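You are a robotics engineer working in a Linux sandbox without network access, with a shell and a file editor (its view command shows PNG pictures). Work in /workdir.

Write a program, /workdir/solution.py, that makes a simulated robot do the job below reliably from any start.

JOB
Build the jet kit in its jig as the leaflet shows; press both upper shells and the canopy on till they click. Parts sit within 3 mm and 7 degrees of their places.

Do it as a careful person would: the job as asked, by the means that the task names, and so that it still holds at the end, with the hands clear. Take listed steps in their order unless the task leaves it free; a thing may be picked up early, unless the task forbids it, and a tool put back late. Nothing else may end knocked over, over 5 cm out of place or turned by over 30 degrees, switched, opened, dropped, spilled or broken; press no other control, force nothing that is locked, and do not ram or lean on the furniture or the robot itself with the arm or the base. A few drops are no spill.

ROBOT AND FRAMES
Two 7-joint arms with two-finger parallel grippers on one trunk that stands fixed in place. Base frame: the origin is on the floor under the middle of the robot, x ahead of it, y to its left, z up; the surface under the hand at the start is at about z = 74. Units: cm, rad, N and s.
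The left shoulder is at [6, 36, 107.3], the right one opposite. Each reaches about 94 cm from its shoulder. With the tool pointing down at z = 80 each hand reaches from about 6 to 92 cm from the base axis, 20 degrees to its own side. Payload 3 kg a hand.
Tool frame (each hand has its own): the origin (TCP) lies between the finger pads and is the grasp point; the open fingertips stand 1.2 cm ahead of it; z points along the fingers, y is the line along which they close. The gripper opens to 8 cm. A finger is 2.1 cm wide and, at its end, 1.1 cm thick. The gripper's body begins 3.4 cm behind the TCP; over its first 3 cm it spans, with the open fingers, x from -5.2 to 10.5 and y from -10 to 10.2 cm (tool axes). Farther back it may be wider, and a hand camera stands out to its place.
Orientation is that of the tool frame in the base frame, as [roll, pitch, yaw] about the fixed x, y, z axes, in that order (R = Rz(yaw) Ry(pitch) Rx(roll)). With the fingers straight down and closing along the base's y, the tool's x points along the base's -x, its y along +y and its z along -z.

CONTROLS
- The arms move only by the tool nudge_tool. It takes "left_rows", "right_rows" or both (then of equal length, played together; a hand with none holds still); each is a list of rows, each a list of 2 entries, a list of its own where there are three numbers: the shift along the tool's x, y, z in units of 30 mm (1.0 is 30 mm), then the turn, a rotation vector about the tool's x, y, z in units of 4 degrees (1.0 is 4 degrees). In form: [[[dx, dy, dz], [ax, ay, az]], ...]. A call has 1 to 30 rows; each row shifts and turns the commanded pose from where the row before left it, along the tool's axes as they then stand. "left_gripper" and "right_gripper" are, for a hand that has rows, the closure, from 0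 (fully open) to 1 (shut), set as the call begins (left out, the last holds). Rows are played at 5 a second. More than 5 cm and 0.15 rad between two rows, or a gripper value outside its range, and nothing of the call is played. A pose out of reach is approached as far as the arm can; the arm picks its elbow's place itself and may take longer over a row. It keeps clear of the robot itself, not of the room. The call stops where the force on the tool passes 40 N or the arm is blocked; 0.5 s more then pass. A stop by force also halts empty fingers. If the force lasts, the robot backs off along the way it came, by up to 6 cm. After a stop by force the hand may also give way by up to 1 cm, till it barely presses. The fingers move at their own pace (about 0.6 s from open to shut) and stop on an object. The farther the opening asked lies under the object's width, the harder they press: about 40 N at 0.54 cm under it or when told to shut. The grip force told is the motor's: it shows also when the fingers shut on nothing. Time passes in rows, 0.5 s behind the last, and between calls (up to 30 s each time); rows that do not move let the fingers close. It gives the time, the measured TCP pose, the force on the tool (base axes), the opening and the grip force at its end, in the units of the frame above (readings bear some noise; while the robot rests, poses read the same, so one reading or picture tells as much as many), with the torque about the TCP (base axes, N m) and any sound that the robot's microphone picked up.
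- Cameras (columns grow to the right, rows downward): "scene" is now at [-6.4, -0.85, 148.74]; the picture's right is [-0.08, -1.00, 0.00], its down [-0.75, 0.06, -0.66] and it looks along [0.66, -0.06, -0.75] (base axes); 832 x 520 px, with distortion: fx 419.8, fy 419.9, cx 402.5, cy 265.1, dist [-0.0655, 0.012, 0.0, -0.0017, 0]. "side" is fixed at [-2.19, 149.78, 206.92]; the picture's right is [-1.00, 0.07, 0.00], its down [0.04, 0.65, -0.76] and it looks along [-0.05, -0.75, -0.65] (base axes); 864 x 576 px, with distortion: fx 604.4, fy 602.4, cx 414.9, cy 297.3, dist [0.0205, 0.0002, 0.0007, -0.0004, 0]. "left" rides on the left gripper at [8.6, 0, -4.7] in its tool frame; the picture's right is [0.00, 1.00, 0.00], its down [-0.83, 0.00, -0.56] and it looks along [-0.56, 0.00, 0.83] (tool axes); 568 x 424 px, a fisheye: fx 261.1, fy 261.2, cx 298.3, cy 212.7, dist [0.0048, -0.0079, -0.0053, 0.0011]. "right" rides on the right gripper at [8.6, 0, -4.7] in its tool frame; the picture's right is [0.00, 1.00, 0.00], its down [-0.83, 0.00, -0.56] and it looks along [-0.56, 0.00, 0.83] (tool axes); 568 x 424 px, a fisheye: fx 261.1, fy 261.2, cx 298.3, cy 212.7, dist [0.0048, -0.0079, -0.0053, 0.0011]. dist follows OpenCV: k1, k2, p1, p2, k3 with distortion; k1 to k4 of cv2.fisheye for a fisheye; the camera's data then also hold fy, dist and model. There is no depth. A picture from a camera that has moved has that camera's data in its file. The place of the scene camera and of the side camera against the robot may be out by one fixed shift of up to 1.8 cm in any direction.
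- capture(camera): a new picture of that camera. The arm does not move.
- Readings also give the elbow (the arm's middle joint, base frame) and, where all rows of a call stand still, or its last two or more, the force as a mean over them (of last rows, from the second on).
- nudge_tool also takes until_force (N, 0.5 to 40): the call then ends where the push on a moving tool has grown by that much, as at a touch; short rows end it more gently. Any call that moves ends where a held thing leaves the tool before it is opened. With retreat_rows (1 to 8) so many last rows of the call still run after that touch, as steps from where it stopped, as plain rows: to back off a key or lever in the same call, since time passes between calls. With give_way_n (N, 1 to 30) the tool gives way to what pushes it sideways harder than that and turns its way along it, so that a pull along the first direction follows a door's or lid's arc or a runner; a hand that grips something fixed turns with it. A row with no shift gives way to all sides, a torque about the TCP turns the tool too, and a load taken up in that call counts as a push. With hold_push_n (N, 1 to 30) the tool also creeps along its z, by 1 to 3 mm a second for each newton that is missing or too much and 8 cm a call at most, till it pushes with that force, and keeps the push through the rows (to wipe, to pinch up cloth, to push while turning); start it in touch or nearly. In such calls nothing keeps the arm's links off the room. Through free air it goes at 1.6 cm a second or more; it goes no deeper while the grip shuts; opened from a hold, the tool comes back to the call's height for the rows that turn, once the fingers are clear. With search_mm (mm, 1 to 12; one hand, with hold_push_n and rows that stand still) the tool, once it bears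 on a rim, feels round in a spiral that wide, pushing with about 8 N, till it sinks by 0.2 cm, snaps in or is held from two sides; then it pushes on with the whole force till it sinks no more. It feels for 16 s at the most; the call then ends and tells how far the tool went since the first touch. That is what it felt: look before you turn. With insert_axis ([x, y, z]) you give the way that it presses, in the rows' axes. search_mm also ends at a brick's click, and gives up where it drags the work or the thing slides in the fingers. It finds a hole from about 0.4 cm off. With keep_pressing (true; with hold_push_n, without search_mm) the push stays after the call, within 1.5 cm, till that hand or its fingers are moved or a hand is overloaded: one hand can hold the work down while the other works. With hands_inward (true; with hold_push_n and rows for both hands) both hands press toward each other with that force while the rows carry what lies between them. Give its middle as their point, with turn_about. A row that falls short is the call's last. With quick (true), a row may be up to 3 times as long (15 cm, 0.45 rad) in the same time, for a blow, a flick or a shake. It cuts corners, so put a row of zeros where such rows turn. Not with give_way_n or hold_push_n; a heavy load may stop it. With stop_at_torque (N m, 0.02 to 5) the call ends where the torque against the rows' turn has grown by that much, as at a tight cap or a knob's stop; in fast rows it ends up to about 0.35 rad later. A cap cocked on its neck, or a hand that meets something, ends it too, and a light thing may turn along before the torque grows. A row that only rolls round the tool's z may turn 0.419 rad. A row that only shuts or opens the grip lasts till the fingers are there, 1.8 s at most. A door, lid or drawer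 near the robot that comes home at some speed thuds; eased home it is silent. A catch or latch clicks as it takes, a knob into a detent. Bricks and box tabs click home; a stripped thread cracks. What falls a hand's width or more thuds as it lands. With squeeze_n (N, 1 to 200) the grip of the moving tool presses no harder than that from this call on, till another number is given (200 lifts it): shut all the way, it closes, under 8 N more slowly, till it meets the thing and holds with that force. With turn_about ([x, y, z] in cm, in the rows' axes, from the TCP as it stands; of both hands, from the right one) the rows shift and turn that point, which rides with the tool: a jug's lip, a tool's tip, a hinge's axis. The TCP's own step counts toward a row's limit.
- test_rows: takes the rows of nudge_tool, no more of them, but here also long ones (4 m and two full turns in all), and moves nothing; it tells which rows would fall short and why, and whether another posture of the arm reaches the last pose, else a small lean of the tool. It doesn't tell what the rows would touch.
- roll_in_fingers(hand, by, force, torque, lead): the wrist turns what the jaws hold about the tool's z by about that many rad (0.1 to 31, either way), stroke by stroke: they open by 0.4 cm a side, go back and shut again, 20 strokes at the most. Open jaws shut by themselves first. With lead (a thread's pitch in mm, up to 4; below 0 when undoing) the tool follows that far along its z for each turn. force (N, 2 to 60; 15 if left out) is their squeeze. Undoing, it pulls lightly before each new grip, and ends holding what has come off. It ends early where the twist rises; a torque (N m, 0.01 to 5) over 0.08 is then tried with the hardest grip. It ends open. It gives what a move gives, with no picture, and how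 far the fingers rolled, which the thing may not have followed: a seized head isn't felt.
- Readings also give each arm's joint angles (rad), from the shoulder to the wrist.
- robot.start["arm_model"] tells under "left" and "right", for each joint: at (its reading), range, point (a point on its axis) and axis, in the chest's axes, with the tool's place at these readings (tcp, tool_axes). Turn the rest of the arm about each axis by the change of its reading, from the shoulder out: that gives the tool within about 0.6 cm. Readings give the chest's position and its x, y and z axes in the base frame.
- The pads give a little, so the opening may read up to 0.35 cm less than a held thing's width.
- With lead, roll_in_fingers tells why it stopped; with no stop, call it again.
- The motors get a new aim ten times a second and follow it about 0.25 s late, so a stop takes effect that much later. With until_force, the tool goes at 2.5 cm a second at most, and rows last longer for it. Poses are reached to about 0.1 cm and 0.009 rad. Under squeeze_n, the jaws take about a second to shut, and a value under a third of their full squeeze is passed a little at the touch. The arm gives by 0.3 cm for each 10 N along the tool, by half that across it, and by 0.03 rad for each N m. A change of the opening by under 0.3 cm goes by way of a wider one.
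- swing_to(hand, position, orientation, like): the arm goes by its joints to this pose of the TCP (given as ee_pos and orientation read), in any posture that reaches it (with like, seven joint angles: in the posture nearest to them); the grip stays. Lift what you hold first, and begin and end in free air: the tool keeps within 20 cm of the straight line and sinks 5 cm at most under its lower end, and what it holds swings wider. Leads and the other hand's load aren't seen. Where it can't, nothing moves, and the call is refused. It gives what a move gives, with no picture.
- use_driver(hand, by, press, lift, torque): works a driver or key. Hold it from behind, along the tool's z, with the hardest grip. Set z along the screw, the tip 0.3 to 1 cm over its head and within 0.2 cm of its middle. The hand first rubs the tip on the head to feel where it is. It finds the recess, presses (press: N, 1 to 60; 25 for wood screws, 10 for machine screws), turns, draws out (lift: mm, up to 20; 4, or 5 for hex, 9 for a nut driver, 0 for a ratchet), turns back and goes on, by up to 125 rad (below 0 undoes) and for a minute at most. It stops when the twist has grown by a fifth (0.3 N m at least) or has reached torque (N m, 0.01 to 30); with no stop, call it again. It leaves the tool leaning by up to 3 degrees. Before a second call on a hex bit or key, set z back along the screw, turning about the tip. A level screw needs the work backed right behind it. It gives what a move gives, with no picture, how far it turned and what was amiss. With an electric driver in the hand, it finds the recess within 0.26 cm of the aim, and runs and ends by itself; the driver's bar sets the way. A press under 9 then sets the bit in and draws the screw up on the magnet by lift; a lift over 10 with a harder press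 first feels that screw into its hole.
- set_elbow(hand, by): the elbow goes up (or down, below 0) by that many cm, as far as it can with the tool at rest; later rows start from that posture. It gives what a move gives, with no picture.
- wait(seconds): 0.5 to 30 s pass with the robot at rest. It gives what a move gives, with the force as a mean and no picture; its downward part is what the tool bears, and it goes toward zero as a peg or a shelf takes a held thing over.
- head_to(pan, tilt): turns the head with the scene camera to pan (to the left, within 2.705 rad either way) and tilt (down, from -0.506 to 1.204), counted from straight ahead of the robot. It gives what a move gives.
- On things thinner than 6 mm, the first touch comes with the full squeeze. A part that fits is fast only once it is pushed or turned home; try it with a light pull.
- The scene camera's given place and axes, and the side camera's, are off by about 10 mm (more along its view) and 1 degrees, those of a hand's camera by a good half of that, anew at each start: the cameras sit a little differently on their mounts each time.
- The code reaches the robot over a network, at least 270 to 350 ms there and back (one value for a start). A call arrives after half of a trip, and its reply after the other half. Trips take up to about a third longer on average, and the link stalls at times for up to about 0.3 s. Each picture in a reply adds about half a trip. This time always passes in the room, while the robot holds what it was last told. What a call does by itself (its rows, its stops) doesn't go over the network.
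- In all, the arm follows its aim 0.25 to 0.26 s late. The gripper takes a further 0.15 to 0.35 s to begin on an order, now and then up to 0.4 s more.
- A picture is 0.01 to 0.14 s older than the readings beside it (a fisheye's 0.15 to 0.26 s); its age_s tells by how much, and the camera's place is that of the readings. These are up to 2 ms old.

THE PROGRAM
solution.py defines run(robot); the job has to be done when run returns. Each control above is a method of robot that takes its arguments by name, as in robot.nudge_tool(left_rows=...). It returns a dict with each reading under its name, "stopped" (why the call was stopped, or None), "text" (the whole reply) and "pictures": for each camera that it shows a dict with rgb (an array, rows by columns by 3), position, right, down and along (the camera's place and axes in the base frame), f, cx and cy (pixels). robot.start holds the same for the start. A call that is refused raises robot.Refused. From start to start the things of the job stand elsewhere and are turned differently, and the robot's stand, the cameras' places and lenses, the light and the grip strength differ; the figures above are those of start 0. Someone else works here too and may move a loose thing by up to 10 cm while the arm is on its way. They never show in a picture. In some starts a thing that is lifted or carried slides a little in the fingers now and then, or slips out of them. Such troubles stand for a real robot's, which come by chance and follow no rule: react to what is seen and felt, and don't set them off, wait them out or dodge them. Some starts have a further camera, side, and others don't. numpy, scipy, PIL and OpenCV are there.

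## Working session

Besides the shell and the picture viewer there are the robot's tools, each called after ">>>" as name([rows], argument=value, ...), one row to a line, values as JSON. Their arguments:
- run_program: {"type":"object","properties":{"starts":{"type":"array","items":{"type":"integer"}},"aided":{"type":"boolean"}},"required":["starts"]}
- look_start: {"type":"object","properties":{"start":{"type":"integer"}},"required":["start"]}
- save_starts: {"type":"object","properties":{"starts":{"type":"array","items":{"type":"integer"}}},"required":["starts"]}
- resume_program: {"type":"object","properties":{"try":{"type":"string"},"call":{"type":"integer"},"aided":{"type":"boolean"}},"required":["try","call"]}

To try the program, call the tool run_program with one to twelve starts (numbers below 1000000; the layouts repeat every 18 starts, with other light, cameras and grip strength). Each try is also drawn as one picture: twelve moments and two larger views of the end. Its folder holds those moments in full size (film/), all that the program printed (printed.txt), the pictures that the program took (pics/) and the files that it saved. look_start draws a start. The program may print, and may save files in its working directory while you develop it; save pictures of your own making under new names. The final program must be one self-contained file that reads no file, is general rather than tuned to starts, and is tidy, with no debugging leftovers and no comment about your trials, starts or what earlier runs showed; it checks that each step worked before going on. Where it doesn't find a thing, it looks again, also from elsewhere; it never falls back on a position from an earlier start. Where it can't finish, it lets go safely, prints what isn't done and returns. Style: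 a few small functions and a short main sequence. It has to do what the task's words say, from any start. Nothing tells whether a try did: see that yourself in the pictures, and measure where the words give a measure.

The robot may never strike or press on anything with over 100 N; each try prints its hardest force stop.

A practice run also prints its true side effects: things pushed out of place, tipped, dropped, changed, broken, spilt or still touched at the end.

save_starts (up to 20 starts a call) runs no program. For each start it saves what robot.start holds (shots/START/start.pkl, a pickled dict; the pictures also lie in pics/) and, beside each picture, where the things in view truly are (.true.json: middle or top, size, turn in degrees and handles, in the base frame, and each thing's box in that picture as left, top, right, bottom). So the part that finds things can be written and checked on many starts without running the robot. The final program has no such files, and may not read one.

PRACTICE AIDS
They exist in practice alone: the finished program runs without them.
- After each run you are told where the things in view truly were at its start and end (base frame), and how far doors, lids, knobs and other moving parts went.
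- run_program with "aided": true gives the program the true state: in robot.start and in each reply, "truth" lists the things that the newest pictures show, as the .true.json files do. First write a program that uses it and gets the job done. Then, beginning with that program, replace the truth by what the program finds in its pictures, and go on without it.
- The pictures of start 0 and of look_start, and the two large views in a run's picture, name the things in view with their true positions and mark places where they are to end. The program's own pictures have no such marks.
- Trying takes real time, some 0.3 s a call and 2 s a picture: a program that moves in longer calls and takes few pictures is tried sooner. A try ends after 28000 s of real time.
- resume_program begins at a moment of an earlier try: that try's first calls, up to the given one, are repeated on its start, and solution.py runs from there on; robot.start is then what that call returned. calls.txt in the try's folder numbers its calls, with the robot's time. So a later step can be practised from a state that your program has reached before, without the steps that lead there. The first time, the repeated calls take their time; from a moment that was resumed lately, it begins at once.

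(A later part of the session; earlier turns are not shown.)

```bash
cd /workdir; cat src/h_bench.py src/i_look.py
```

```text
# ---------------------------------------------------------------- the bench, and moving about over it

def rim(corners, z):
    ring = corners[[[0, 0], [1, 0], [1, 1], [0, 1], [0, 0]], (0, 1)]
    points = np.vstack([np.linspace(a, b, int(norm(b - a) / .4)) for a, b in zip(ring, ring[1:])])
    return np.c_[points, np.full(len(points), z)]


MAT_RIM = rim(MAT_CORNERS, 0)
SURROUNDINGS = np.vstack([rim(TABLE_CORNERS, -MAT_THICKNESS),
                          [(x, 20 + .66 * z, z - MAT_THICKNESS) for x in range(-18, 30) for z in range(26)]])
WALL = 71.5
TALLEST_LOOSE = 3.5
MAT_PULL = 10.0


@dataclass(eq=False)
class Thing:
    """A part, where it is (None if that isn't known), and the step that it fulfils once it is fitted."""
    kind: str
    where: np.ndarray = None
    step: Step = None

    @property
    def shape(self):
        return SHAPES[self.kind]

    @property
    def centre(self):
        return moved(self.where, self.shape.centre)

    @property
    def cloud(self):
        return moved(self.where, self.shape.cloud)


class Bench:
    """The arms, the frames of the mat and the table, and all things on them."""

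    def __init__(self, robot):
        self.robot, self.sounds = robot, []
        self.arms = [Arm(robot, side, self.sounds) for side in ("left", "right")]
        self.mat = self.table = pose((62, 0, 75), turn(z=-90))
        self.fixtures, self.hull = Thing("fixtures"), Thing("hull")
        self.parts = [Thing(step.kind) for step in LEAFLET]
        self.pulled, self.doubt, self.shoved = False, None, []

    def known(self, *without):
        return [thing for thing in [self.fixtures, self.hull, *self.parts] if thing.where is not None and thing not in without]

    def loose(self, *without):
        return [thing for thing in self.known(self.fixtures, self.hull, *without) if not thing.step]

    def host(self, step):
        return next(thing for thing in [self.hull, *self.parts] if thing.kind == step.host)

    def place(self, step):
        host = self.host(step)
        frame = host.where if host is self.hull or host.step else self.place(next(s for s in LEAFLET if s.kind == host.kind))
        return frame @ pose(step.at)

    def is_done(self, step):
        return any(thing.step is step for thing in self.parts)

    def unlatched(self):
        """How many of the fitted parts that should click are not latched, going by the snaps and pops heard."""
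        latches = sum(thing.step.clicks for thing in self.parts if thing.step)
        return max(0, latches - self.sounds.count("snap") + self.sounds.count("pop"))

    def rides_on_mat(self, thing):
        points = moved(inv(self.mat), thing.cloud)
        return points[:, 2].min() > -.2 and within(MAT_CORNERS, points.mean(0))

    def on_jet(self, where, shape):
        x, y, z = moved(inv(self.hull.where) @ where, shape.centre)
        return bool(z > DECK and -16 < x < 24 and abs(y) < 14)

    def shift_mat(self, mat):
        for thing in [thing for thing in self.known() if self.rides_on_mat(thing)]:
            thing.where = mat @ inv(self.mat) @ thing.where
        self.mat = mat

    def carry_jet(self, hull):
        for thing in [thing for thing in self.parts if thing.step] + [self.hull]:
            thing.where = hull @ inv(self.hull.where) @ thing.where

    def ground(self, points):
        """The height of what lies under points: the mat, the table or the floor."""
        table = np.where(within(TABLE_CORNERS, moved(inv(self.table), points)), self.table[2, 3] - MAT_THICKNESS, 0)
        return np.where(within(MAT_CORNERS, moved(inv(self.mat), points)), self.mat[2, 3], table)

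    def obstacles(self, *without):
        return np.vstack([moved(self.mat, MAT_RIM), moved(self.table, SURROUNDINGS), *(t.cloud for t in self.known(*without))])

    def in_the_way(self, point, *without):
        """The triangles of the things that may hide what is near a point."""
        triangles = np.concatenate([NOTHING, *(moved(thing.where, thing.shape.triangles) for thing in self.known(*without))])
        sizes = norm(np.ptp(triangles, axis=1), axis=1)
        return triangles[(norm(triangles.mean(1) - point, axis=1) < 9 + sizes / 2) & (sizes > .5)]

    def room(self, tool, boxes, cloud, most):
        """The clearance of boxes that ride on the tool, up to a limit."""
        corners, wrist = moved(tool, box_corners(boxes)), moved(inv(self.table) @ tool, (0, 0, -21))
        free = min((corners[..., 2] - self.ground(corners)).min() + .08,
                   WALL - max(moved(inv(self.table), corners)[..., 0].max(), wrist[0] + 12))
        return min(free, distance_to(boxes, moved(inv(tool), cloud), most)) if free > 0 else 0

    def route(self, arm, target, boxes, cloud):
        """Poses that lead up, round in the arm's natural way, and down to a target, no higher than is safe."""
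        (goal,), _ = arm.postures([target])
        arc = arm.chain(np.linspace(arm.joints, goal, 60))[0]
        shares = np.linspace(0, 1, 60)[:, None]
        errors = (1 - shares) * difference(arc[0], arm.aim) + shares * difference(arc[-1], target)
        arc = np.array([frame @ twist(error) for frame, error in zip(arc, errors)])
        arc[:, 2, 3] = np.linspace(arm.aim[2, 3], target[2, 3], 60)
        for height in np.arange(arc[:, 2, 3].min(), self.mat[2, 3] + 45, 1.5):
            arc[:, 2, 3] = np.maximum(arc[:, 2, 3], height)
            lowest = (arc[:, 2, :3] @ box_corners(boxes).reshape(-1, 3).T + arc[:, 2, 3:]).min()
            if lowest > self.mat[2, 3] + TALLEST_LOOSE and all(self.room(tool, boxes, cloud, 2) > 1.5 for tool in arc[::2]):
                break
        return list(arc)

    def travel(self, arm, target, **options):
        """Take a hand, and the thing that it holds, through free air to a pose."""
        for other in self.arms:
            if other is not arm:
                self.park(other)
        boxes = hand_boxes(0, max(arm.gap, options.get("opening", 0)))
        if arm.load:
            held = moved(arm.held, arm.load.shape.corners)
            boxes = np.concatenate([boxes, [(held.min(0), held.max(0))]])
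        arc = self.route(arm, target, boxes, self.obstacles(arm.load))
        if arm.follow(paced([arm.aim, arc[0]]) + paced(arc) + paced([arc[-1], target]), **options):
            return
        if not arm.stopped:
            arm.glide(self.aloft(arm.aim))
        if arm.stopped or not (arm.swing(self.aloft(target)) and arm.glide(target)):
            arm.mishaps.append(target)
            raise Trouble(f"the {arm.side} hand did not get through")

    def aloft(self, tool):
        return shifted(tool, UP * max(0, self.mat[2, 3] + 22 - tool[2, 3]))

    def park(self, arm):
        if norm((arm.aim - arm.parking)[:3, 3]) < 1:
            return
        arc = self.route(arm, arm.parking, hand_boxes(0, arm.gap), self.obstacles())
        arm.follow(paced([arm.aim, arc[0]]) + paced(arc[:30]))
        if not arm.swing(arm.parking) and not (arm.glide(shifted(arm.aim, 10 * UP)) and arm.swing(arm.parking)):
            raise Trouble(f"the {arm.side} arm cannot get out of the way")

    def easiest(self, tools, opening):
        """Of some tool poses, the one that an arm takes with the least strain and with room for its hand, and that arm."""
        cloud = self.obstacles()
        tools = [tool for tool in tools if self.room(tool, hand_boxes(opening, opening), cloud, .3) > .04]
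        strains = np.array([arm.postures(tools)[1] + (arm.aim is arm.parking) / 2 for arm in self.arms if tools])
        if not np.isfinite(strains).any():
            raise NoRoom("no hand gets to where it is needed")
        arm, tool = np.unravel_index(strains.argmin(), strains.shape)
        return self.arms[arm], tools[tool]

    def viewpoint(self, arm, eye, point, spin=None):
        """A free tool pose with the camera at the eye and the point in plain view, or None; spin is a wish for its yaw."""
        turns = np.array(list(itertools.product(range(0, 360, 15), (0, 18, 34))))
        tools = np.array([pose(axes=turn(z=yaw) @ turn(y=pitch) @ FINGERS_DOWN) for yaw, pitch in turns])
        tools[:, :3, 3] = eye - tools[:, :3, :3] @ arm.mount[:3, 3]
        rays = unit((inv(tools @ arm.mount) @ np.r_[point, 1])[:, :3])
        off = np.hypot(np.degrees(np.arcsin(rays[:, 0])) / 45, (np.degrees(np.arctan2(rays[:, 1], rays[:, 2])) + 17) / 20)
        joints, strain = arm.postures(tools)
        detour = np.abs(joints - arm.joints).sum(1) if spin is None else np.abs((turns[:, 0] - spin + 180) % 360 - 180) / 30
        costs, cloud = np.where(off < 1, strain + off ** 2 + detour, np.inf), self.obstacles()
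        return next((tools[i] for i in costs.argsort() if costs[i] < np.inf
                     and self.room(tools[i], hand_boxes(0, FULL_OPENING), cloud, 3) > 2), None)

    def view(self, arm, eye, point, spin=None):
        """A list with the picture of a point from an eye, empty if the camera cannot get there."""
        tool = self.viewpoint(arm, eye, point, spin)
        if tool is None:
            return []
        try:
            self.travel(arm, tool, opening=FULL_OPENING)
        except Trouble:
            return []
        return [arm.picture()]

    def handiest(self, point):
        """The arm that is best placed to work at a point."""
        def awkwardness(arm):
            reach = norm((point - arm.shoulder)[:2])
            return max(reach - 65, 0) + 3 * max(38 - reach, 0) + 8 * (arm.aim[2, 3] > arm.parking[2, 3] - 1) + reach / 100
        return min(self.arms, key=awkwardness)

    def views_of(self, point, height, count=3, arm=None):
        """Pictures of a point from several sides."""
        arm, pictures = arm or self.handiest(point), []
        inward = unit((arm.shoulder - point) * (1, 1, 0))
        for yaw, aside, above in ((115, .6, 1), (0, .6, 1), (-115, .6, 1), (0, 0, 1.1), (70, .8, 1), (-70, .8, 1), (180, .6, 1),
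                                  (0, 1, 1.1), (0, .5, 1.5), (60, .7, 1.5), (-60, .7, 1.5)):
            if len(pictures) < count:
                pictures += self.view(arm, point + height * (turn(z=yaw) @ inward * aside + above * UP), point)
        return pictures


def paced(path):
    """Poses along a path, a row apart, that end with a pause; none if the path leads nowhere."""
    steps = np.array([difference(a, b) for a, b in zip(path, path[1:])])
    rows = np.r_[0, np.cumsum(np.maximum(norm(steps[:, :3], axis=1) / 4, norm(steps[:, 3:], axis=1) / .13) + 1e-9)]
    places = np.interp(np.linspace(0, rows[-1], int(rows[-1]) + 2)[1:], rows, np.arange(len(path)) * (1 - 1e-9))
    return [path[int(at)] @ twist(steps[int(at)] * (at % 1)) for at in places] + [path[-1]] if rows[-1] > 1e-4 else []


# ---------------------------------------------------------------- looking

PRESENT = .22
USUAL = {"tub": .44, "ballast": .27, "seat": .41, "intake": .48, "engine": .41, "tailplane": .57, "spar": .62, "front shell": .48,
         "rear shell": .5, "fin": .41, "canopy": .6, "nozzle": .4, "nose cone": .56, "starboard wing": .8, "port wing": .8}
PRESENT_ON_JET = {"ballast": .35, "canopy": .38, "front shell": .3, "engine": .28, "nozzle": .28}
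WHOLE_BENCH = np.array([(-58, -21), (62, 27.0)])


def glimpse_mat(bench):
    """A first idea of where the mat is, from the head's camera."""
    for arm in bench.arms:
        bench.park(arm)
    for pan, tilt in ((0, .85), (.3, .85), (-.3, .85), (0, 1.1), (0, .6)):
        bench.robot.head_to(pan=pan, tilt=tilt)
        mat = mat_outline([Picture(bench.robot.capture(camera="scene")["pictures"]["scene"])], bench.mat, .4)
        if mat is not None:
            return mat
    raise Trouble("the cutting mat is not in sight")


def fly_over(bench, arm, height=23):
    """Pictures of an arm's half of the bench, with the camera turned differently for each."""
    columns, way = ((-44, -27, -10), -1) if arm.side == "left" else ((41, 24, 7), 1)
    spots = [(x, y, 0) for y, order in ((-15, 1), (0, -1), (15, 1)) for x in columns[::order]]
    return [picture for count, spot in enumerate(moved(bench.table, spots))
            for picture in bench.view(arm, spot + height * UP, spot, way * (26 * count - 30))]


def on_grid(grid, rough):
    """The mat's frame from a frame on any crossing of its grid and a rough idea of it."""
    lines = (moved(inv(grid), rough[:3, 3])[:2] + GRID_CROSSING) / GRID_PITCH
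    return grid @ pose((*lines.round() * GRID_PITCH - GRID_CROSSING, 0))


def survey(bench):
    """Calibrate the hand cameras, and find the mat, the hull and the parts; True once that is done."""
    bench.mat = bench.table = glimpse_mat(bench)
    pictures = []
    for arm in bench.arms:
        arm.mount = arm.given_mount
        own = fly_over(bench, arm)
        grid, pictures = calibrate(arm, own, bench.mat), pictures + own
    rough = mat_outline(pictures, bench.mat, .3)
    bench.mat = bench.table = bench.fixtures.where = on_grid(grid, bench.mat if rough is None else rough)
    bench.hull.where = refine(SHAPES["hull"], bench.mat, nearest(pictures, bench.mat[:3, 3], 6), (.2, .2, .02, .1, .1, 1))[0]
    for kind, places in CRADLES.items():
        for thing, at in zip([thing for thing in bench.parts if thing.kind == kind], places):
            thing.where = bench.mat @ pose(at)
    sweep = Sweep(pictures, bench.mat, WHOLE_BENCH)
    for thing in sorted(bench.parts, key=lambda thing: -thing.shape.radius):
        if thing.where is None:
            match = find(bench, thing, sweep)
            note("found", thing.kind, match)
            thing.where = match.where if match.quality > PRESENT else None
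    return True


def find(bench, thing, sweep, *ruled_out):
    """The best match for a part in a sweep, away from other things and from points that are ruled out."""
    taken = np.vstack([moved(bench.table, SURROUNDINGS), *(other.cloud for other in bench.known(thing)), *ruled_out])
    return search(thing.kind, sweep, moved(inv(bench.mat), taken), lambda point: bench.in_the_way(point, thing))


def follow_mat(bench, pictures):
    """Take up a small shift of the mat from the grid in some pictures."""
    grid = bench.mat @ pose((*GRID_CROSSING, 0))
    for _ in range(2):
        marks = [grid_marks(picture, grid) for picture in pictures]
        for spread in (12, 6, 3, 1.5, .7):
            axis, place, pixel, slope = grid_equations(pictures, marks, grid)
            if min(np.bincount(axis, minlength=2)) < 30:
                return
            step = grid_step(axis, place, pixel, slope[:, 6:], spread)[0]
            grid = grid @ twist([*step[:2], 0, 0, 0, step[2]])
    bench.shift_mat(grid @ pose((*-GRID_CROSSING, 0)))


def cradle_under(bench, kind, where):
    """The point of the cradle that holds a part in a pose, or None."""
    return next((at for at in moved(bench.mat, CRADLES.get(kind, np.zeros((0, 3)))) if norm(at - where[:3, 3]) < .6), None)


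def rested(bench, kind, where, pictures, others):
    """A measured pose made level where the part plainly lies flat on the ground or in its cradle."""
    shape, centre = SHAPES[kind], moved(where, SHAPES[kind].centre)
    if kind in ROUND and abs(where[2, 0]) < .7:
        where = where @ pose(axes=turn(x=-np.degrees(np.arctan2(where[2, 1], where[2, 2]))))
    rest = max(rests(kind), key=lambda rest: rest[2, :3] @ where[2, :3])
    tilt = Rotation.align_vectors([UP], [where[:3, :3] @ rest[2, :3]])[0]
    level = pose(centre, tilt.as_matrix()) @ pose(-centre) @ where
    cradle = cradle_under(bench, kind, where)
    rise = bench.ground(centre) - moved(level, shape.corners)[:, 2].min() if cradle is None else cradle[2] - level[2, 3]
    off = max(tilt.magnitude() * shape.radius / (.2 + .01 * shape.radius), abs(rise) / .25)
    level, support = refine(shape, shifted(level, rise * UP), pictures, (.2, .2, .005, .05, .05, 3), reaches=(4, 2), others=others)
    as_measured = refine(shape, where, pictures, (.1, .1, .1, 1, 1, 1), reaches=(2,), others=others)[1]
    return level if off < 1 or off < 3 and support > .92 * as_measured else where


def askew(shape, where):
    """Poses near one, as of a part that has caught on a rim."""
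    middle, tilt = pose(shape.centre), min(.25, .8 / shape.radius)
    return [where @ middle @ twist(np.r_[.55 * side + .25 * UP, lean * np.cross(UP, side)]) @ inv(middle)
            for side in np.vstack([np.eye(3)[:2], -np.eye(3)[:2]]) for lean in (-tilt, tilt)]


def close_look(bench, thing, guess):
    """The match for a loose part that may lie near a guess, from close by; of no quality if it is not there."""
    thing.where, centre = guess, moved(guess, thing.shape.centre)
    pictures = bench.views_of(centre, max(12, 1.7 * thing.shape.radius))
    others, on_jet = bench.in_the_way(centre, thing), bench.on_jet(guess, thing.shape)
    match = best_of(matched(thing.kind, where, pictures, bench.mat, others=others)
                    for where in [guess] + askew(thing.shape, guess) * on_jet)
    if pictures and (thing.kind not in CRADLES or not is_sure(thing, match)):
        patch = moved(inv(bench.mat), centre)[:2] + [[-1.5], [1.5]]
        match = best_of([match, find(bench, thing, Sweep(pictures, bench.mat, patch, thing.shape.radius + 2))])
    if match.quality:
        upturned = match.where @ pose(thing.shape.centre, turn(x=180)) @ pose(-thing.shape.centre)
        match = best_of([match, matched(thing.kind, upturned, pictures, bench.mat, others=others)])
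    for _ in range(3 if match.quality else 0):
        match = best_of([match, matched(thing.kind, match.where, pictures, bench.mat, others=others)])
    note("close", thing.kind, match)
    enough = PRESENT_ON_JET.get(thing.kind, PRESENT) if bench.on_jet(match.where, thing.shape) else PRESENT
    enough *= 1 if cradle_under(bench, thing.kind, match.where) is None else .65
    return Match(rested(bench, thing.kind, match.where, pictures, others), match.quality) if match.quality > enough else NO_MATCH


def is_sure(thing, match):
    return match.quality > .72 * USUAL[thing.kind]


def found_in(bench, thing, sweep, tried):
    """The best two poses for a part in a sweep, away from the points that were tried before."""
    for _ in range(2):
        match = find(bench, thing, sweep, *tried)
        note("wide", thing.kind, sweep.rise, match)
        if match.quality < .7 * PRESENT:
            return
        yield match.where
        tried.append(moved(match.where, thing.shape.cloud))


def guesses_near(bench, thing, last, tried):
    """Where a part may be: where it was last, on the ground near there, in its place, or on other things."""
    yield last
    centre = np.r_[moved(last, thing.shape.centre)[:2], bench.mat[2, 3]]
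    pictures, patch = bench.views_of(centre, 21, 4), moved(inv(bench.mat), centre)[:2] + [[-13], [13]]
    yield from found_in(bench, thing, Sweep(pictures, bench.mat, patch), tried)
    free = [bench.place(step) for step in LEAFLET if step.kind == thing.kind and not bench.is_done(step)]
    yield from (place for place in free if norm((place[:3, 3] - centre)[:2]) < 10)
    yield from found_in(bench, thing, Sweep(pictures, bench.mat, patch, rise=6), [])


def guesses_anywhere(bench, thing, tried):
    for height in (21, 25):
        pictures = [picture for arm in bench.arms for picture in fly_over(bench, arm, height)]
        yield from found_in(bench, thing, Sweep(pictures, bench.mat, WHOLE_BENCH), tried)


def locate(bench, thing):
    """Measure a loose part, wherever it has got to; a poor match is taken only if there is no better one near by."""
    best, tried = NO_MATCH, []
    near = () if thing.where is None else guesses_near(bench, thing, thing.where, tried)
    for guesses in (near, guesses_anywhere(bench, thing, tried)):
        for guess in guesses:
            best = best_of([best, close_look(bench, thing, guess)])
            if is_sure(thing, best):
                break
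        thing.where = best.where if best.quality else None
        if best.quality:
            return
    raise Lost(f"the {thing.kind} is nowhere to be seen")


def review(bench, point):
    """Look round a point, and find anew the loose parts that were near it and are not there any more."""
    pictures = bench.views_of(point, 21, 4)
    for thing in sorted(bench.loose(), key=lambda thing: -thing.shape.radius):
        if norm((thing.centre - point)[:2]) < 17:
            match = matched(thing.kind, thing.where, pictures, bench.mat, others=bench.in_the_way(thing.centre, thing))
            note("review", thing.kind, match, apart(thing.kind, thing.where, match.where))
            if match.quality < .8 * PRESENT or norm(moved(match.where, thing.shape.centre) - thing.centre) > .4:
                with suppress(Lost):
                    locate(bench, thing)


def take_imprint(bench, arm, least_exposure=.8):
    """Note how the held part looks between the fingers; False if it is hidden, or does not show as it should."""
    thing, picture = arm.load, arm.picture()
    where = picture.tool @ arm.held
    arm.imprint = Imprint(thing.shape, where, picture)
    in_sight = exposure(thing.shape, where, [picture], bench.in_the_way(thing.centre, thing))
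    note("held", thing.kind, in_sight, arm.imprint.support, likeness(thing.shape, arm.imprint.seen, [picture], bench.mat), difference(arm.held, inv(picture.tool) @ arm.imprint.seen))
    return in_sight >= least_exposure and arm.imprint.support > .2 and likeness(thing.shape, arm.imprint.seen, [picture], bench.mat) > .04


def track_held(arm, picture):
    """Take up a slide of the held part in the fingers, if its imprint fits clearly better elsewhere."""
    def fitted(slide, spread, reaches):
        guess = picture.tool @ twist(slide) @ arm.held
        where, support = refine(arm.imprint, guess, [picture], spread, picture.tool[:3, :3], reaches)
        return Match(inv(picture.tool) @ where, support - .12 * apart(arm.load.kind, inv(picture.tool) @ where, arm.held))
    still, slid = fitted(np.zeros(6), (.01, .01, .01, .1, .1, .1), (2,)), NO_MATCH
    for yaws, enough in (([0], .65), ((-.08, .08), .45)):
        if max(still.quality, slid.quality) < enough:
            slides = itertools.product(np.arange(-.8, .9, .4), [0], (-.4, 0, .4, .8), [0], np.arange(-.3, .4, .15), yaws)
            slid = best_of([slid, *(fitted(np.array(slide), (.2, .06, .2, 2, 5, 2), (5, 2)) for slide in slides)])
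    note("track", arm.load.kind, len(arm.imprint.edges), still, slid, difference(arm.held, slid.where) if slid.quality else "")
    sank = (picture.tool @ (arm.held - slid.where))[2, 3] > .2
    if slid.quality > (1.22 if sank else 1.4) * still.quality + .03:
        arm.held = slid.where
    arm.load.where = picture.tool @ arm.held
    if max(still.quality, slid.quality) < .28:
        raise Trouble(f"the {arm.load.kind} has shifted in the fingers")


def measure_fitted(bench, thing, pictures, play):
    """Refine the pose of the hull, or of a part that sits level on it, by about so much."""
    spread = (play, play, .005, .05, .05, 20 * play / thing.shape.radius + .2)
    thing.where = refine(thing.shape, thing.where, pictures, spread, bench.mat[:3, :3], (7, 4, 2) if play > .09 else (3, 2),
                         bench.in_the_way(thing.centre, thing))[0]


def misfit(bench, step, where):
    """How far a pose of a part stands out of the place of a step, how far aside it is, and by how many degrees it is turned."""
    place, middle = bench.place(step), pose(SHAPES[step.kind].centre)
    where = min((where @ same for same in symmetries(step.kind)), key=lambda where: norm(where - place))
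    error = difference(place @ middle, where @ middle)
    note("misfit", step.kind, error)
    return -error[:3] @ step.way, norm(np.cross(error[:3], step.way)), np.degrees(norm(error[4:] if step.kind in ROUND else error[3:]))


def is_home(bench, step, where, out=0.0):
    """Whether a pose of a part is that of a step, or stands out of it by no more than so much."""
    proud, aside, angle = misfit(bench, step, where)
    most_aside, most_angle = (.65, 10) if not step.way[2] else (.45, 8) if step.depth > .8 else (.28, 6)
    return -.4 < proud < min(.22, .55 * step.depth) + out and aside < most_aside + min(out, .1) and angle < most_angle


def seen_home(bench, thing, step, pictures, out=0.0):
    """Whether pictures show a part in the place of a step rather than caught beside it; updates its pose."""
    place, others = bench.place(step), bench.in_the_way(bench.place(step)[:3, 3], thing)
    proud = [place @ pose(-np.array(step.way) * out) for out in np.arange(.4, step.depth + .4, .5)]
    seated = matched(thing.kind, place, pictures, bench.mat, (.2, .2, .15, 2, 2, 3), others)
    rival = best_of(matched(thing.kind, where, pictures, bench.mat, others=others) for where in proud + askew(thing.shape, place))
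    note("sits", thing.kind, seated, rival, difference(place, rival.where))
    match = seated if seated.quality > .87 * rival.quality else rival
    thing.where = match.where
    return is_home(bench, step, match.where, out) and match.quality > .5 * PRESENT


def look_at_jet(bench, point, height):
    """Pictures of a point on the jet from several sides; the mat and the hull are measured anew in them."""
    for last in (False, False, True):
        pictures = bench.views_of(point, height)
        follow_mat(bench, pictures)
        body = next((thing for thing in bench.parts if thing.kind == "rear shell" and thing.step), bench.hull)
        seen = refine(body.shape, body.where, pictures, (.2, .15, .1, .7, .5, 1), bench.mat[:3, :3], others=bench.in_the_way(point, body))
        hull = seen[0] @ inv(body.where) @ bench.hull.where
        if last or (hull - bench.mat)[2, 3] < .35:
            break
        note("riding", difference(bench.mat, hull), seen[1])
        reseat_hull(bench, hull)
    measure_fitted(bench, bench.hull, pictures, .1)
    return pictures


def sight_spar(bench, step):
    """Measure how the bare end of the spar stands, since the spar has some play in the hull."""
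    spar = bench.host(step)
    pictures = look_at_jet(bench, moved(bench.place(step), -2.5 * np.array(step.way)), 11)
    before = spar.where
    spar.where = refine(spar.shape, spar.where, pictures, (.08, .03, .005, 1.5, .05, 1), bench.mat[:3, :3], (4, 2),
                        bench.in_the_way(spar.centre, spar))[0]
    note("spar", difference(before, spar.where), difference(bench.hull.where @ pose((5.39, 0, 2.62)), spar.where))


def look_at_place(bench, step):
    """Pictures of the place of a step, in which the part that takes it is measured anew."""
    shape, host = SHAPES[step.kind], bench.host(step)
    pictures = look_at_jet(bench, moved(bench.place(step), shape.centre), max(12, 1.5 * shape.radius))
    if step.host == "spar":
        host.where = bench.place(host.step)
    elif step.host != "hull":
        measure_fitted(bench, host, pictures, .08)
    return pictures


def inspect(bench, thing, step, out=0.0):
    """Look closely at a part that was let go in its place, and tell whether it sits there; a click has told already."""
    pictures = look_at_place(bench, step)
    if not seen_home(bench, thing, step, pictures, out) and not step.clicks:
        return False
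    if step.way[2]:
        thing.where = bench.place(step)
        measure_fitted(bench, thing, pictures, .15)
    return True
```

```bash
cd /workdir; sed -n '/^220 DROP/,$p' runs/038_start7/notes.txt | cut -c1-220 | head -120
```

```text
220 DROP fin 6/14 (20.1 -2.8 11.7) 0.00
220 !! Trying again, as I let go.
232 review port wing q0.86 0.05
232 review fin q0.03 0.33
238 close fin q0.01
246 wide fin 0 q0.25
252 close fin q0.17
252 wide fin 0 q0.05
258 close fin q0.01
258 wide fin 6 q0.30
264 close fin q0.40
264   located TRUE[ 0.02  0.01 -0.04] dyaw1 tilt0/1
264 review engine q0.56 0.10
264 review engine q0.51 0.07
264 review seat q0.57 0.03
264 review nozzle q0.46 0.08
276 close fin q0.38
276   located TRUE[ 0.03  0.03 -0.01] dyaw1 tilt0/1
276 misfit fin [-0.03 5.22 0.07|-1.0 -0.5 -1.2]
276 shove fin True (1.0 0.0 0.0) (16.5 2.6 12.6)
282 shoved True (5.0 0.0 -0.8) (-0.1 -0.5 -0.9)
289 close fin q0.04
297 wide fin 0 q0.00
303 close fin q0.01
303 wide fin 6 q0.00
343 wide fin 0 q0.02
383 wide fin 0 q0.02
383 FAIL fin the fin is nowhere to be seen
387 !! Stopped, as dev stop. Not fitted: tub, ballast, seat, seat, intake, intake, engine, engine, tailplane, spar, front shell, fin, canopy, nozzle, nozzle, nose cone, starboard wing, port wing.
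387 end rss449 pics142 cpu160 real686
```

```bash
cd /workdir; for s in 12 15; do echo == $s; sed -n '/DROP/,$p' runs/038_start$s/notes.txt | cut -c1-200 | grep -v "review" | head -130; done
```

```text
== 12
112 DROP fin 6/14 (20.4 2.4 11.4) 0.03
112 !! Trying again, as I let go.
130 close fin q0.01
138 wide fin 0 q0.26
144 close fin q0.25
144 wide fin 0 q0.06
150 close fin q0.01
156 close fin q0.00
156 wide fin 6 q0.26
162 close fin q0.26
162 wide fin 6 q0.26
168 close fin q0.29
168   located TRUE[-0.02  0.04 -0.07] dyaw0 tilt77/77
180 close fin q0.27
188 wide fin 0 q0.23
194 close fin q0.25
194 wide fin 0 q0.02
194 wide fin 6 q0.23
200 close fin q0.26
200 wide fin 6 q0.23
206 close fin q0.26
206   located TRUE[ 0.    0.07 -0.07] dyaw0 tilt77/76
206 misfit fin [10.59 -0.12 -7.11|-76.0 -4.2 4.5]
206 shove fin True (-0.9 -0.3 0.0) (27.1 2.8 2.7)
211 shoved True (-4.6 -1.7 -1.3) (0.2 0.5 0.3)
218 close fin q0.06
226 wide fin 0 q0.22
232 close fin q0.23
232 wide fin 0 q0.03
232 wide fin 6 q0.22
238 close fin q0.23
238 wide fin 6 q0.22
244 close fin q0.23
244   located TRUE[0.03 0.06 0.  ] dyaw0 tilt90/88
244 misfit fin [10.72 -0.43 -7.66|-88.2 2.6 -2.6]
244 shove fin True (-0.9 -0.3 0.0) (27.3 2.5 1.8)
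252 shoved True (-4.5 -1.7 -0.2) (0.9 0.2 2.3)
259 close fin q0.25
267 wide fin 0 q0.21
273 close fin q0.26
273 wide fin 0 q0.03
273 wide fin 6 q0.45
279 close fin q0.44
279   located TRUE[ 0.08 -0.04 -0.01] dyaw-0 tilt0/0
279 misfit fin [25.50 -15.60 -5.36|-0.0 0.1 0.1]
279 shove fin True (0.8 -0.6 0.0) (42.0 -13.2 7.2)
287 shoved True (0.4 -0.4 -0.2) (-0.4 -0.3 0.6)
294 close fin q0.49
294   located TRUE[ 0.02  0.01 -0.01] dyaw0 tilt0/0
294 misfit fin [25.56 -15.65 -5.36|-0.0 0.1 0.0]
294 shove fin True (0.8 -0.6 0.0) (43.1 -12.9 7.2)
302 shoved True (3.7 -3.3 -1.1) (0.0 0.0 -0.3)
309 close fin q0.03
317 wide fin 0 q0.02
317 wide fin 6 q0.30
323 close fin q0.32
323   located TRUE[ 0.03 -0.12 -0.05] dyaw0 tilt10/9
323 misfit fin [25.92 -15.35 -5.16|-5.2 7.0 0.4]
323 shove fin True (0.8 -0.6 0.0) (43.9 -12.5 7.3)
331 shoved True (0.2 -0.0 -0.3) (-0.4 1.0 2.5)
338 close fin q0.36
338   located TRUE[ 0.06 -0.04  0.02] dyaw-0 tilt11/10
338 misfit fin [25.96 -15.43 -5.13|-4.5 9.4 0.8]
338 shove fin True (0.8 -0.6 0.0) (40.7 -13.2 5.8)
344 shoved True (0.1 0.0 -0.4) (-0.3 -0.5 0.3)
351 close fin q0.35
351   located TRUE[ 0.06 -0.06  0.01] dyaw-1 tilt11/10
351 misfit fin [25.97 -15.41 -5.11|-4.2 9.0 0.4]
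351 shove fin True (0.8 -0.6 0.0) (45.0 -12.5 7.3)
359 shoved True (3.8 -3.2 -1.7) (-0.1 -0.1 0.0)
366 close fin q0.02
374 wide fin 0 q0.05
374 wide fin 6 q0.19
380 close fin q0.19
380 wide fin 6 q0.19
386 close fin q0.14
426 wide fin 0 q0.20
432 close fin q0.25
432 wide fin 0 q0.01
472 wide fin 0 q0.02
472   located TRUE[-0.01  0.06 -0.04] dyaw0 tilt90/88
472 misfit fin [12.37 -4.80 -7.66|-88.2 2.5 -2.5]
472 shove fin False (-0.8 -0.6 0.0) (26.7 0.6 1.4)
480 shoved False (-2.2 -1.9 -0.0) (0.6 -0.6 0.9)
487 close fin q0.25
495 wide fin 0 q0.22
501 close fin q0.26
501 wide fin 0 q0.03
501 wide fin 6 q0.28
507 close fin q0.41
507   located TRUE[-0.   -0.03  0.09] dyaw0 tilt13/11
507 misfit fin [26.10 -15.60 -5.21|1.3 11.3 -0.2]
507 shove fin True (0.8 -0.6 0.0) (39.7 -12.9 4.8)
514 shoved True (0.2 -0.0 -0.4) (0.9 0.4 0.7)
515 FAIL fin the fin could not be fitted
521 --- 13 fin
535 close fin q0.34
535   located TRUE[ 0.14 -0.02  0.06] dyaw-2 tilt14/13
535 misfit fin [25.95 -10.19 -5.15|-1.9 13.3 1.3]
535 shove fin True (0.9 -0.3 0.0) (41.6 -12.8 6.5)
543 shoved True (4.8 -1.8 -1.4) (0.0 0.1 -0.1)
550 close fin q0.01
558 wide fin 0 q0.02
558 wide fin 6 q0.32
564 close fin q0.37
564   located TRUE[ 0.11 -0.11  0.01] dyaw-1 tilt13/14
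564 misfit fin [25.99 -10.20 -5.12|-1.6 13.5 1.5]
564 shove fin True (0.9 -0.3 0.0) (46.1 -12.7 7.0)
571 shoved True (4.7 -1.7 -1.7) (0.5 -0.8 -0.1)
578 close fin q0.01
586 wide fin 0 q0.01
586 wide fin 6 q0.16
592 close fin q0.12
592 wide fin 6 q0.15
632 wide fin 0 q0.04
672 wide fin 0 q0.02
672 FAIL fin the fin is nowhere to be seen
676 !! Stopped, as dev stop. Not fitted: tub, ballast, seat, seat, intake, intake, engine, engine, tailplane, spar, front shell, fin, fin, canopy, nozzle, nozzle, nose cone, starboard wing, port wing.
676 end rss452 pics258 cpu423 real1321
== 15
112 DROP fin 8/13 (16.3 2.7 10.3) 0.00
112 !! Trying again, as I let go.
132 close fin q0.00
140 wide fin 0 q0.26
146 close fin q0.28
146 wide fin 0 q0.02
152 close fin q0.00
158 close fin q0.01
158 wide fin 6 q0.05
158   located TRUE[ 0.08 -0.06  0.01] dyaw0 tilt90/88
170 close fin q0.29
178 wide fin 0 q0.19
184 close fin q0.28
184 wide fin 0 q0.02
184 wide fin 6 q0.03
184   located TRUE[ 0.07 -0.06 -0.  ] dyaw0 tilt90/88
184 misfit fin [9.99 -3.85 -7.62|86.7 18.8 19.4]
184 shove fin True (-0.5 -0.9 0.0) (26.7 -0.6 1.8)
192 shoved True (-2.5 -4.3 -0.3) (0.7 0.3 3.0)
199 close fin q0.28
207 wide fin 0 q0.21
213 close fin q0.25
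213 wide fin 0 q0.01
213 wide fin 6 q0.03
213   located TRUE[ 0.04 -0.06 -0.04] dyaw0 tilt90/88
213 misfit fin [14.03 -6.18 -7.61|86.6 18.9 19.5]
213 shove fin True (-0.5 -0.9 0.0) (30.7 -3.0 1.8)
222 shoved True (-2.6 -4.3 -0.2) (0.7 0.2 2.9)
229 close fin q0.29
237 wide fin 0 q0.19
243 close fin q0.25
243 wide fin 0 q0.09
243 wide fin 6 q0.11
243   located TRUE[ 0.06 -0.06  0.  ] dyaw-0 tilt90/88
243 misfit fin [17.88 -8.46 -7.61|86.7 18.7 19.3]
243 relay fin left w3.1 tcp[ 0.    1.34 -0.4 ] lean2/70 c3.1 from[32.6 -3.8  0.2] right w0.4 tcp[1.  0.  3.8] lean0/0 c0.5 from[15.6  2.7 17.3]
259 gap fin -0.18 (0.5 -0.2 0.7) [-0.05 -0.04 0.26|0.3 0.1 0.2]
260   inhand TRUE[-0.05 -0.03  0.06] dyaw4 tilt90/88
260 held fin 1.00 0.55 0.71 [-0.06 0.10 0.09|1.2 0.9 -1.3]
263   inhand TRUE[-0.07 -0.05  0.08] dyaw2 tilt40/36
263 track fin 100 q0.73 q0.00 
266   inhand TRUE[-0.08 -0.03  0.07] dyaw2 tilt40/36
267 meet 0.58 [-0.22 -0.04 0.33|1.9 3.5 0.6]
276 gap fin -0.13 (0.7 0.4 0.4) [0.09 0.02 -0.01|0.3 0.1 0.2]
280   inhand TRUE[ 0.12  0.01 -0.12] dyaw-1 tilt40/40
280 held fin 1.00 0.38 0.41 [0.03 -0.04 -0.00|-0.8 -0.0 0.9]
282   inhand TRUE[ 0.14  0.07 -0.2 ] dyaw-0 tilt0/0
282 track fin 55 q0.51 q0.48 [0.02 -0.00 -0.00|-0.1 -0.3 -0.4]
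288 touch fin [0.04 0.03 0.26|-0.1 -0.2 -0.3] (-0.1 1.1 1.7)
289 settle [0.04 0.07 0.24|0.0 -0.2 -0.3] (0.0 0.5 4.2)
290 touch fin [0.00 0.16 0.26|0.2 0.2 -0.3] (0.2 0.6 1.6)
291 rub [0.01 0.02 0.22|0.0 -0.1 -0.4] (1.1 0.9 4.8)
292 touch fin [-0.02 0.00 0.24|-0.1 0.1 -0.3] (-0.2 0.3 1.1)
293 settle [-0.02 0.01 0.22|0.0 0.2 -0.3] (-1.0 -0.6 4.0)
294 touch fin [-0.01 0.05 0.24|0.2 -0.1 -0.2] (0.7 -0.5 3.0)
295 rub [0.02 -0.10 0.25|-0.3 -0.2 -0.2] (-0.4 0.9 2.7)
296 touch fin [-0.00 -0.10 0.26|-0.3 -0.3 -0.2] (-0.9 0.7 1.9)
297 settle [-0.01 -0.07 0.25|-0.1 -0.1 -0.2] (-1.0 -1.4 5.0)
298 touch fin [0.01 -0.11 0.26|-0.1 0.1 -0.3] (0.5 0.6 1.3)
299 rub [0.02 0.05 0.23|0.0 0.1 -0.2] (-0.8 0.0 4.4)
300 touch fin [0.03 -0.02 0.25|0.2 0.1 -0.2] (0.5 1.2 0.3)
301 settle [0.01 -0.04 0.24|-0.1 -0.1 -0.2] (-0.5 -0.1 3.3)
302 touch fin [0.02 -0.05 0.26|-0.3 -0.2 -0.2] (-0.4 0.1 0.4)
303 rub [-0.08 0.00 0.24|-0.1 0.1 -0.3] (-0.3 0.1 1.6)
304 touch fin [-0.03 0.07 0.25|-0.1 -0.2 -0.2] (-0.4 -0.3 0.7)
305 settle [-0.04 0.11 0.23|-0.1 -0.1 -0.3] (0.2 -1.5 5.4)
306 touch fin [-0.02 0.05 0.25|-0.3 -0.2 -0.2] (-0.8 -0.1 0.7)
308   inhand TRUE[ 0.16  0.05 -0.13] dyaw0 tilt0/0
308 track fin 55 q0.50 q0.51 [0.02 -0.01 -0.01|-0.3 0.1 -0.5]
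314 touch fin [0.02 0.04 0.94|0.4 -0.1 0.2] (0.1 0.9 0.2)
315 settle [0.00 0.05 0.25|0.4 0.0 0.2] (-0.7 -0.3 4.6)
316 touch fin [0.01 0.06 0.26|0.7 0.3 0.2] (0.8 0.1 0.8)
317 rub [0.02 0.02 0.21|0.2 0.5 0.2] (-0.5 -0.7 6.2)
318 touch fin [0.02 -0.00 0.24|0.3 0.6 0.2] (-0.1 0.4 1.4)
319 settle [-0.00 -0.00 0.24|0.3 0.2 0.2] (-0.2 -0.1 3.6)
320 touch fin [0.00 -0.01 0.25|0.2 0.2 0.2] (-0.2 0.4 1.7)
321 rub [0.00 -0.06 0.22|0.3 0.3 0.2] (0.3 0.3 3.0)
322 touch fin [-0.01 -0.05 0.23|0.3 0.2 0.2] (-0.1 -0.8 2.2)
323 settle [-0.02 -0.08 0.24|0.3 0.3 0.2] (0.7 -0.6 3.6)
324 touch fin [-0.02 -0.06 0.24|0.2 0.2 0.2] (-0.1 -0.7 1.1)
325 rub [-0.02 0.06 0.21|0.3 0.5 0.2] (-0.3 0.5 3.1)
326 touch fin [-0.03 0.07 0.25|0.4 0.5 0.2] (-0.6 -0.8 1.5)
327 settle [0.02 0.03 0.21|0.4 0.6 0.2] (0.3 -0.8 4.8)
328 touch fin [0.02 0.07 0.24|0.4 0.5 0.2] (0.5 -0.6 1.3)
329 rub [0.01 0.04 0.21|0.4 0.6 0.1] (0.6 0.3 4.1)
330 touch fin [-0.01 -0.02 0.23|0.4 0.6 0.1] (0.2 -0.4 0.8)
331 settle [-0.03 0.00 0.21|0.4 0.6 0.1] (0.3 -1.0 3.0)
332 touch fin [-0.01 0.07 0.24|0.4 0.6 0.1] (2.3 -0.2 1.8)
333 !! Trying again, as the fin does not go in.
368 close fin q0.32
368   located TRUE[ 0.07 -0.   -0.01] dyaw0 tilt0/0
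368 misfit fin [-5.48 9.34 -5.33|-0.1 -0.0 0.2]
368 plan left w0.4 tcp[1.34 0.   4.43] lean18/18 c1.3 from[10.2 12.   0. ]
383 gap fin -0.14 (0.4 0.6 -0.1) [-0.04 0.05 0.06|0.3 -0.0 -0.2]
384   inhand TRUE[ 0.1  -0.07  0.04] dyaw-0 tilt0/0
384 held fin 1.00 0.61 0.65 [-0.00 -0.03 0.01|-0.7 0.0 -0.6]
387   inhand TRUE[ 0.07 -0.03  0.08] dyaw-0 tilt0/0
387 track fin 87 q0.74 q0.00 
390 touch fin [-0.01 0.04 0.05|-0.1 -0.0 0.0] (-0.1 -0.2 0.2)
398 sits fin q0.34 q0.34 [-0.01 -0.00 0.10|0.3 -0.4 0.9]
398 misfit fin [-0.03 -0.00 0.10|0.2 -0.4 0.8]
398 => OK fin TRUE[-0.09  0.01  0.07] dyaw0 tilt0/0 cpu227 real841
398 --- 13 fin
404 close fin q0.45
404   located TRUE[ 0.02  0.06 -0.01] dyaw-0 tilt0/0
404 misfit fin [25.58 -10.27 -5.30|-0.0 -0.0 0.6]
404 plan left w0.4 tcp[0.95 0.   3.91] lean6/6 c0.7 from[ 41.3 -13.1   0. ]
416 gap fin -0.17 (-0.6 -0.2 0.3) [0.08 0.02 -0.02|-0.1 0.0 0.3]
417   inhand TRUE[0.02 0.   0.03] dyaw0 tilt0/0
417 held fin 1.00 0.39 0.64 [0.07 -0.00 0.02|-0.5 -0.3 -0.3]
420 HEARD ['heard: thud']
421 DROP fin 6/13 (16.6 -2.7 11.7) 0.07
421 !! Trying again, as I let go.
439 close fin q0.01
447 wide fin 0 q0.27
454 close fin q0.23
454 wide fin 0 q0.05
460 close fin q0.01
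460 wide fin 6 q0.05
460   located TRUE[-0.    0.06  0.07] dyaw-0 tilt90/88
473 close fin q0.24
481 wide fin 0 q0.21
487 close fin q0.18
487 wide fin 0 q0.01
487 wide fin 6 q0.03
487   located TRUE[-0.01  0.07  0.11] dyaw-0 tilt90/88
487 misfit fin [10.64 -0.20 -7.62|-88.2 1.4 -1.4]
487 shove fin True (-0.5 -0.9 0.0) (27.2 -2.5 1.8)
495 shoved True (-0.2 -0.2 -0.6) (-4.1 -2.7 10.2)
502 close fin q0.00
```

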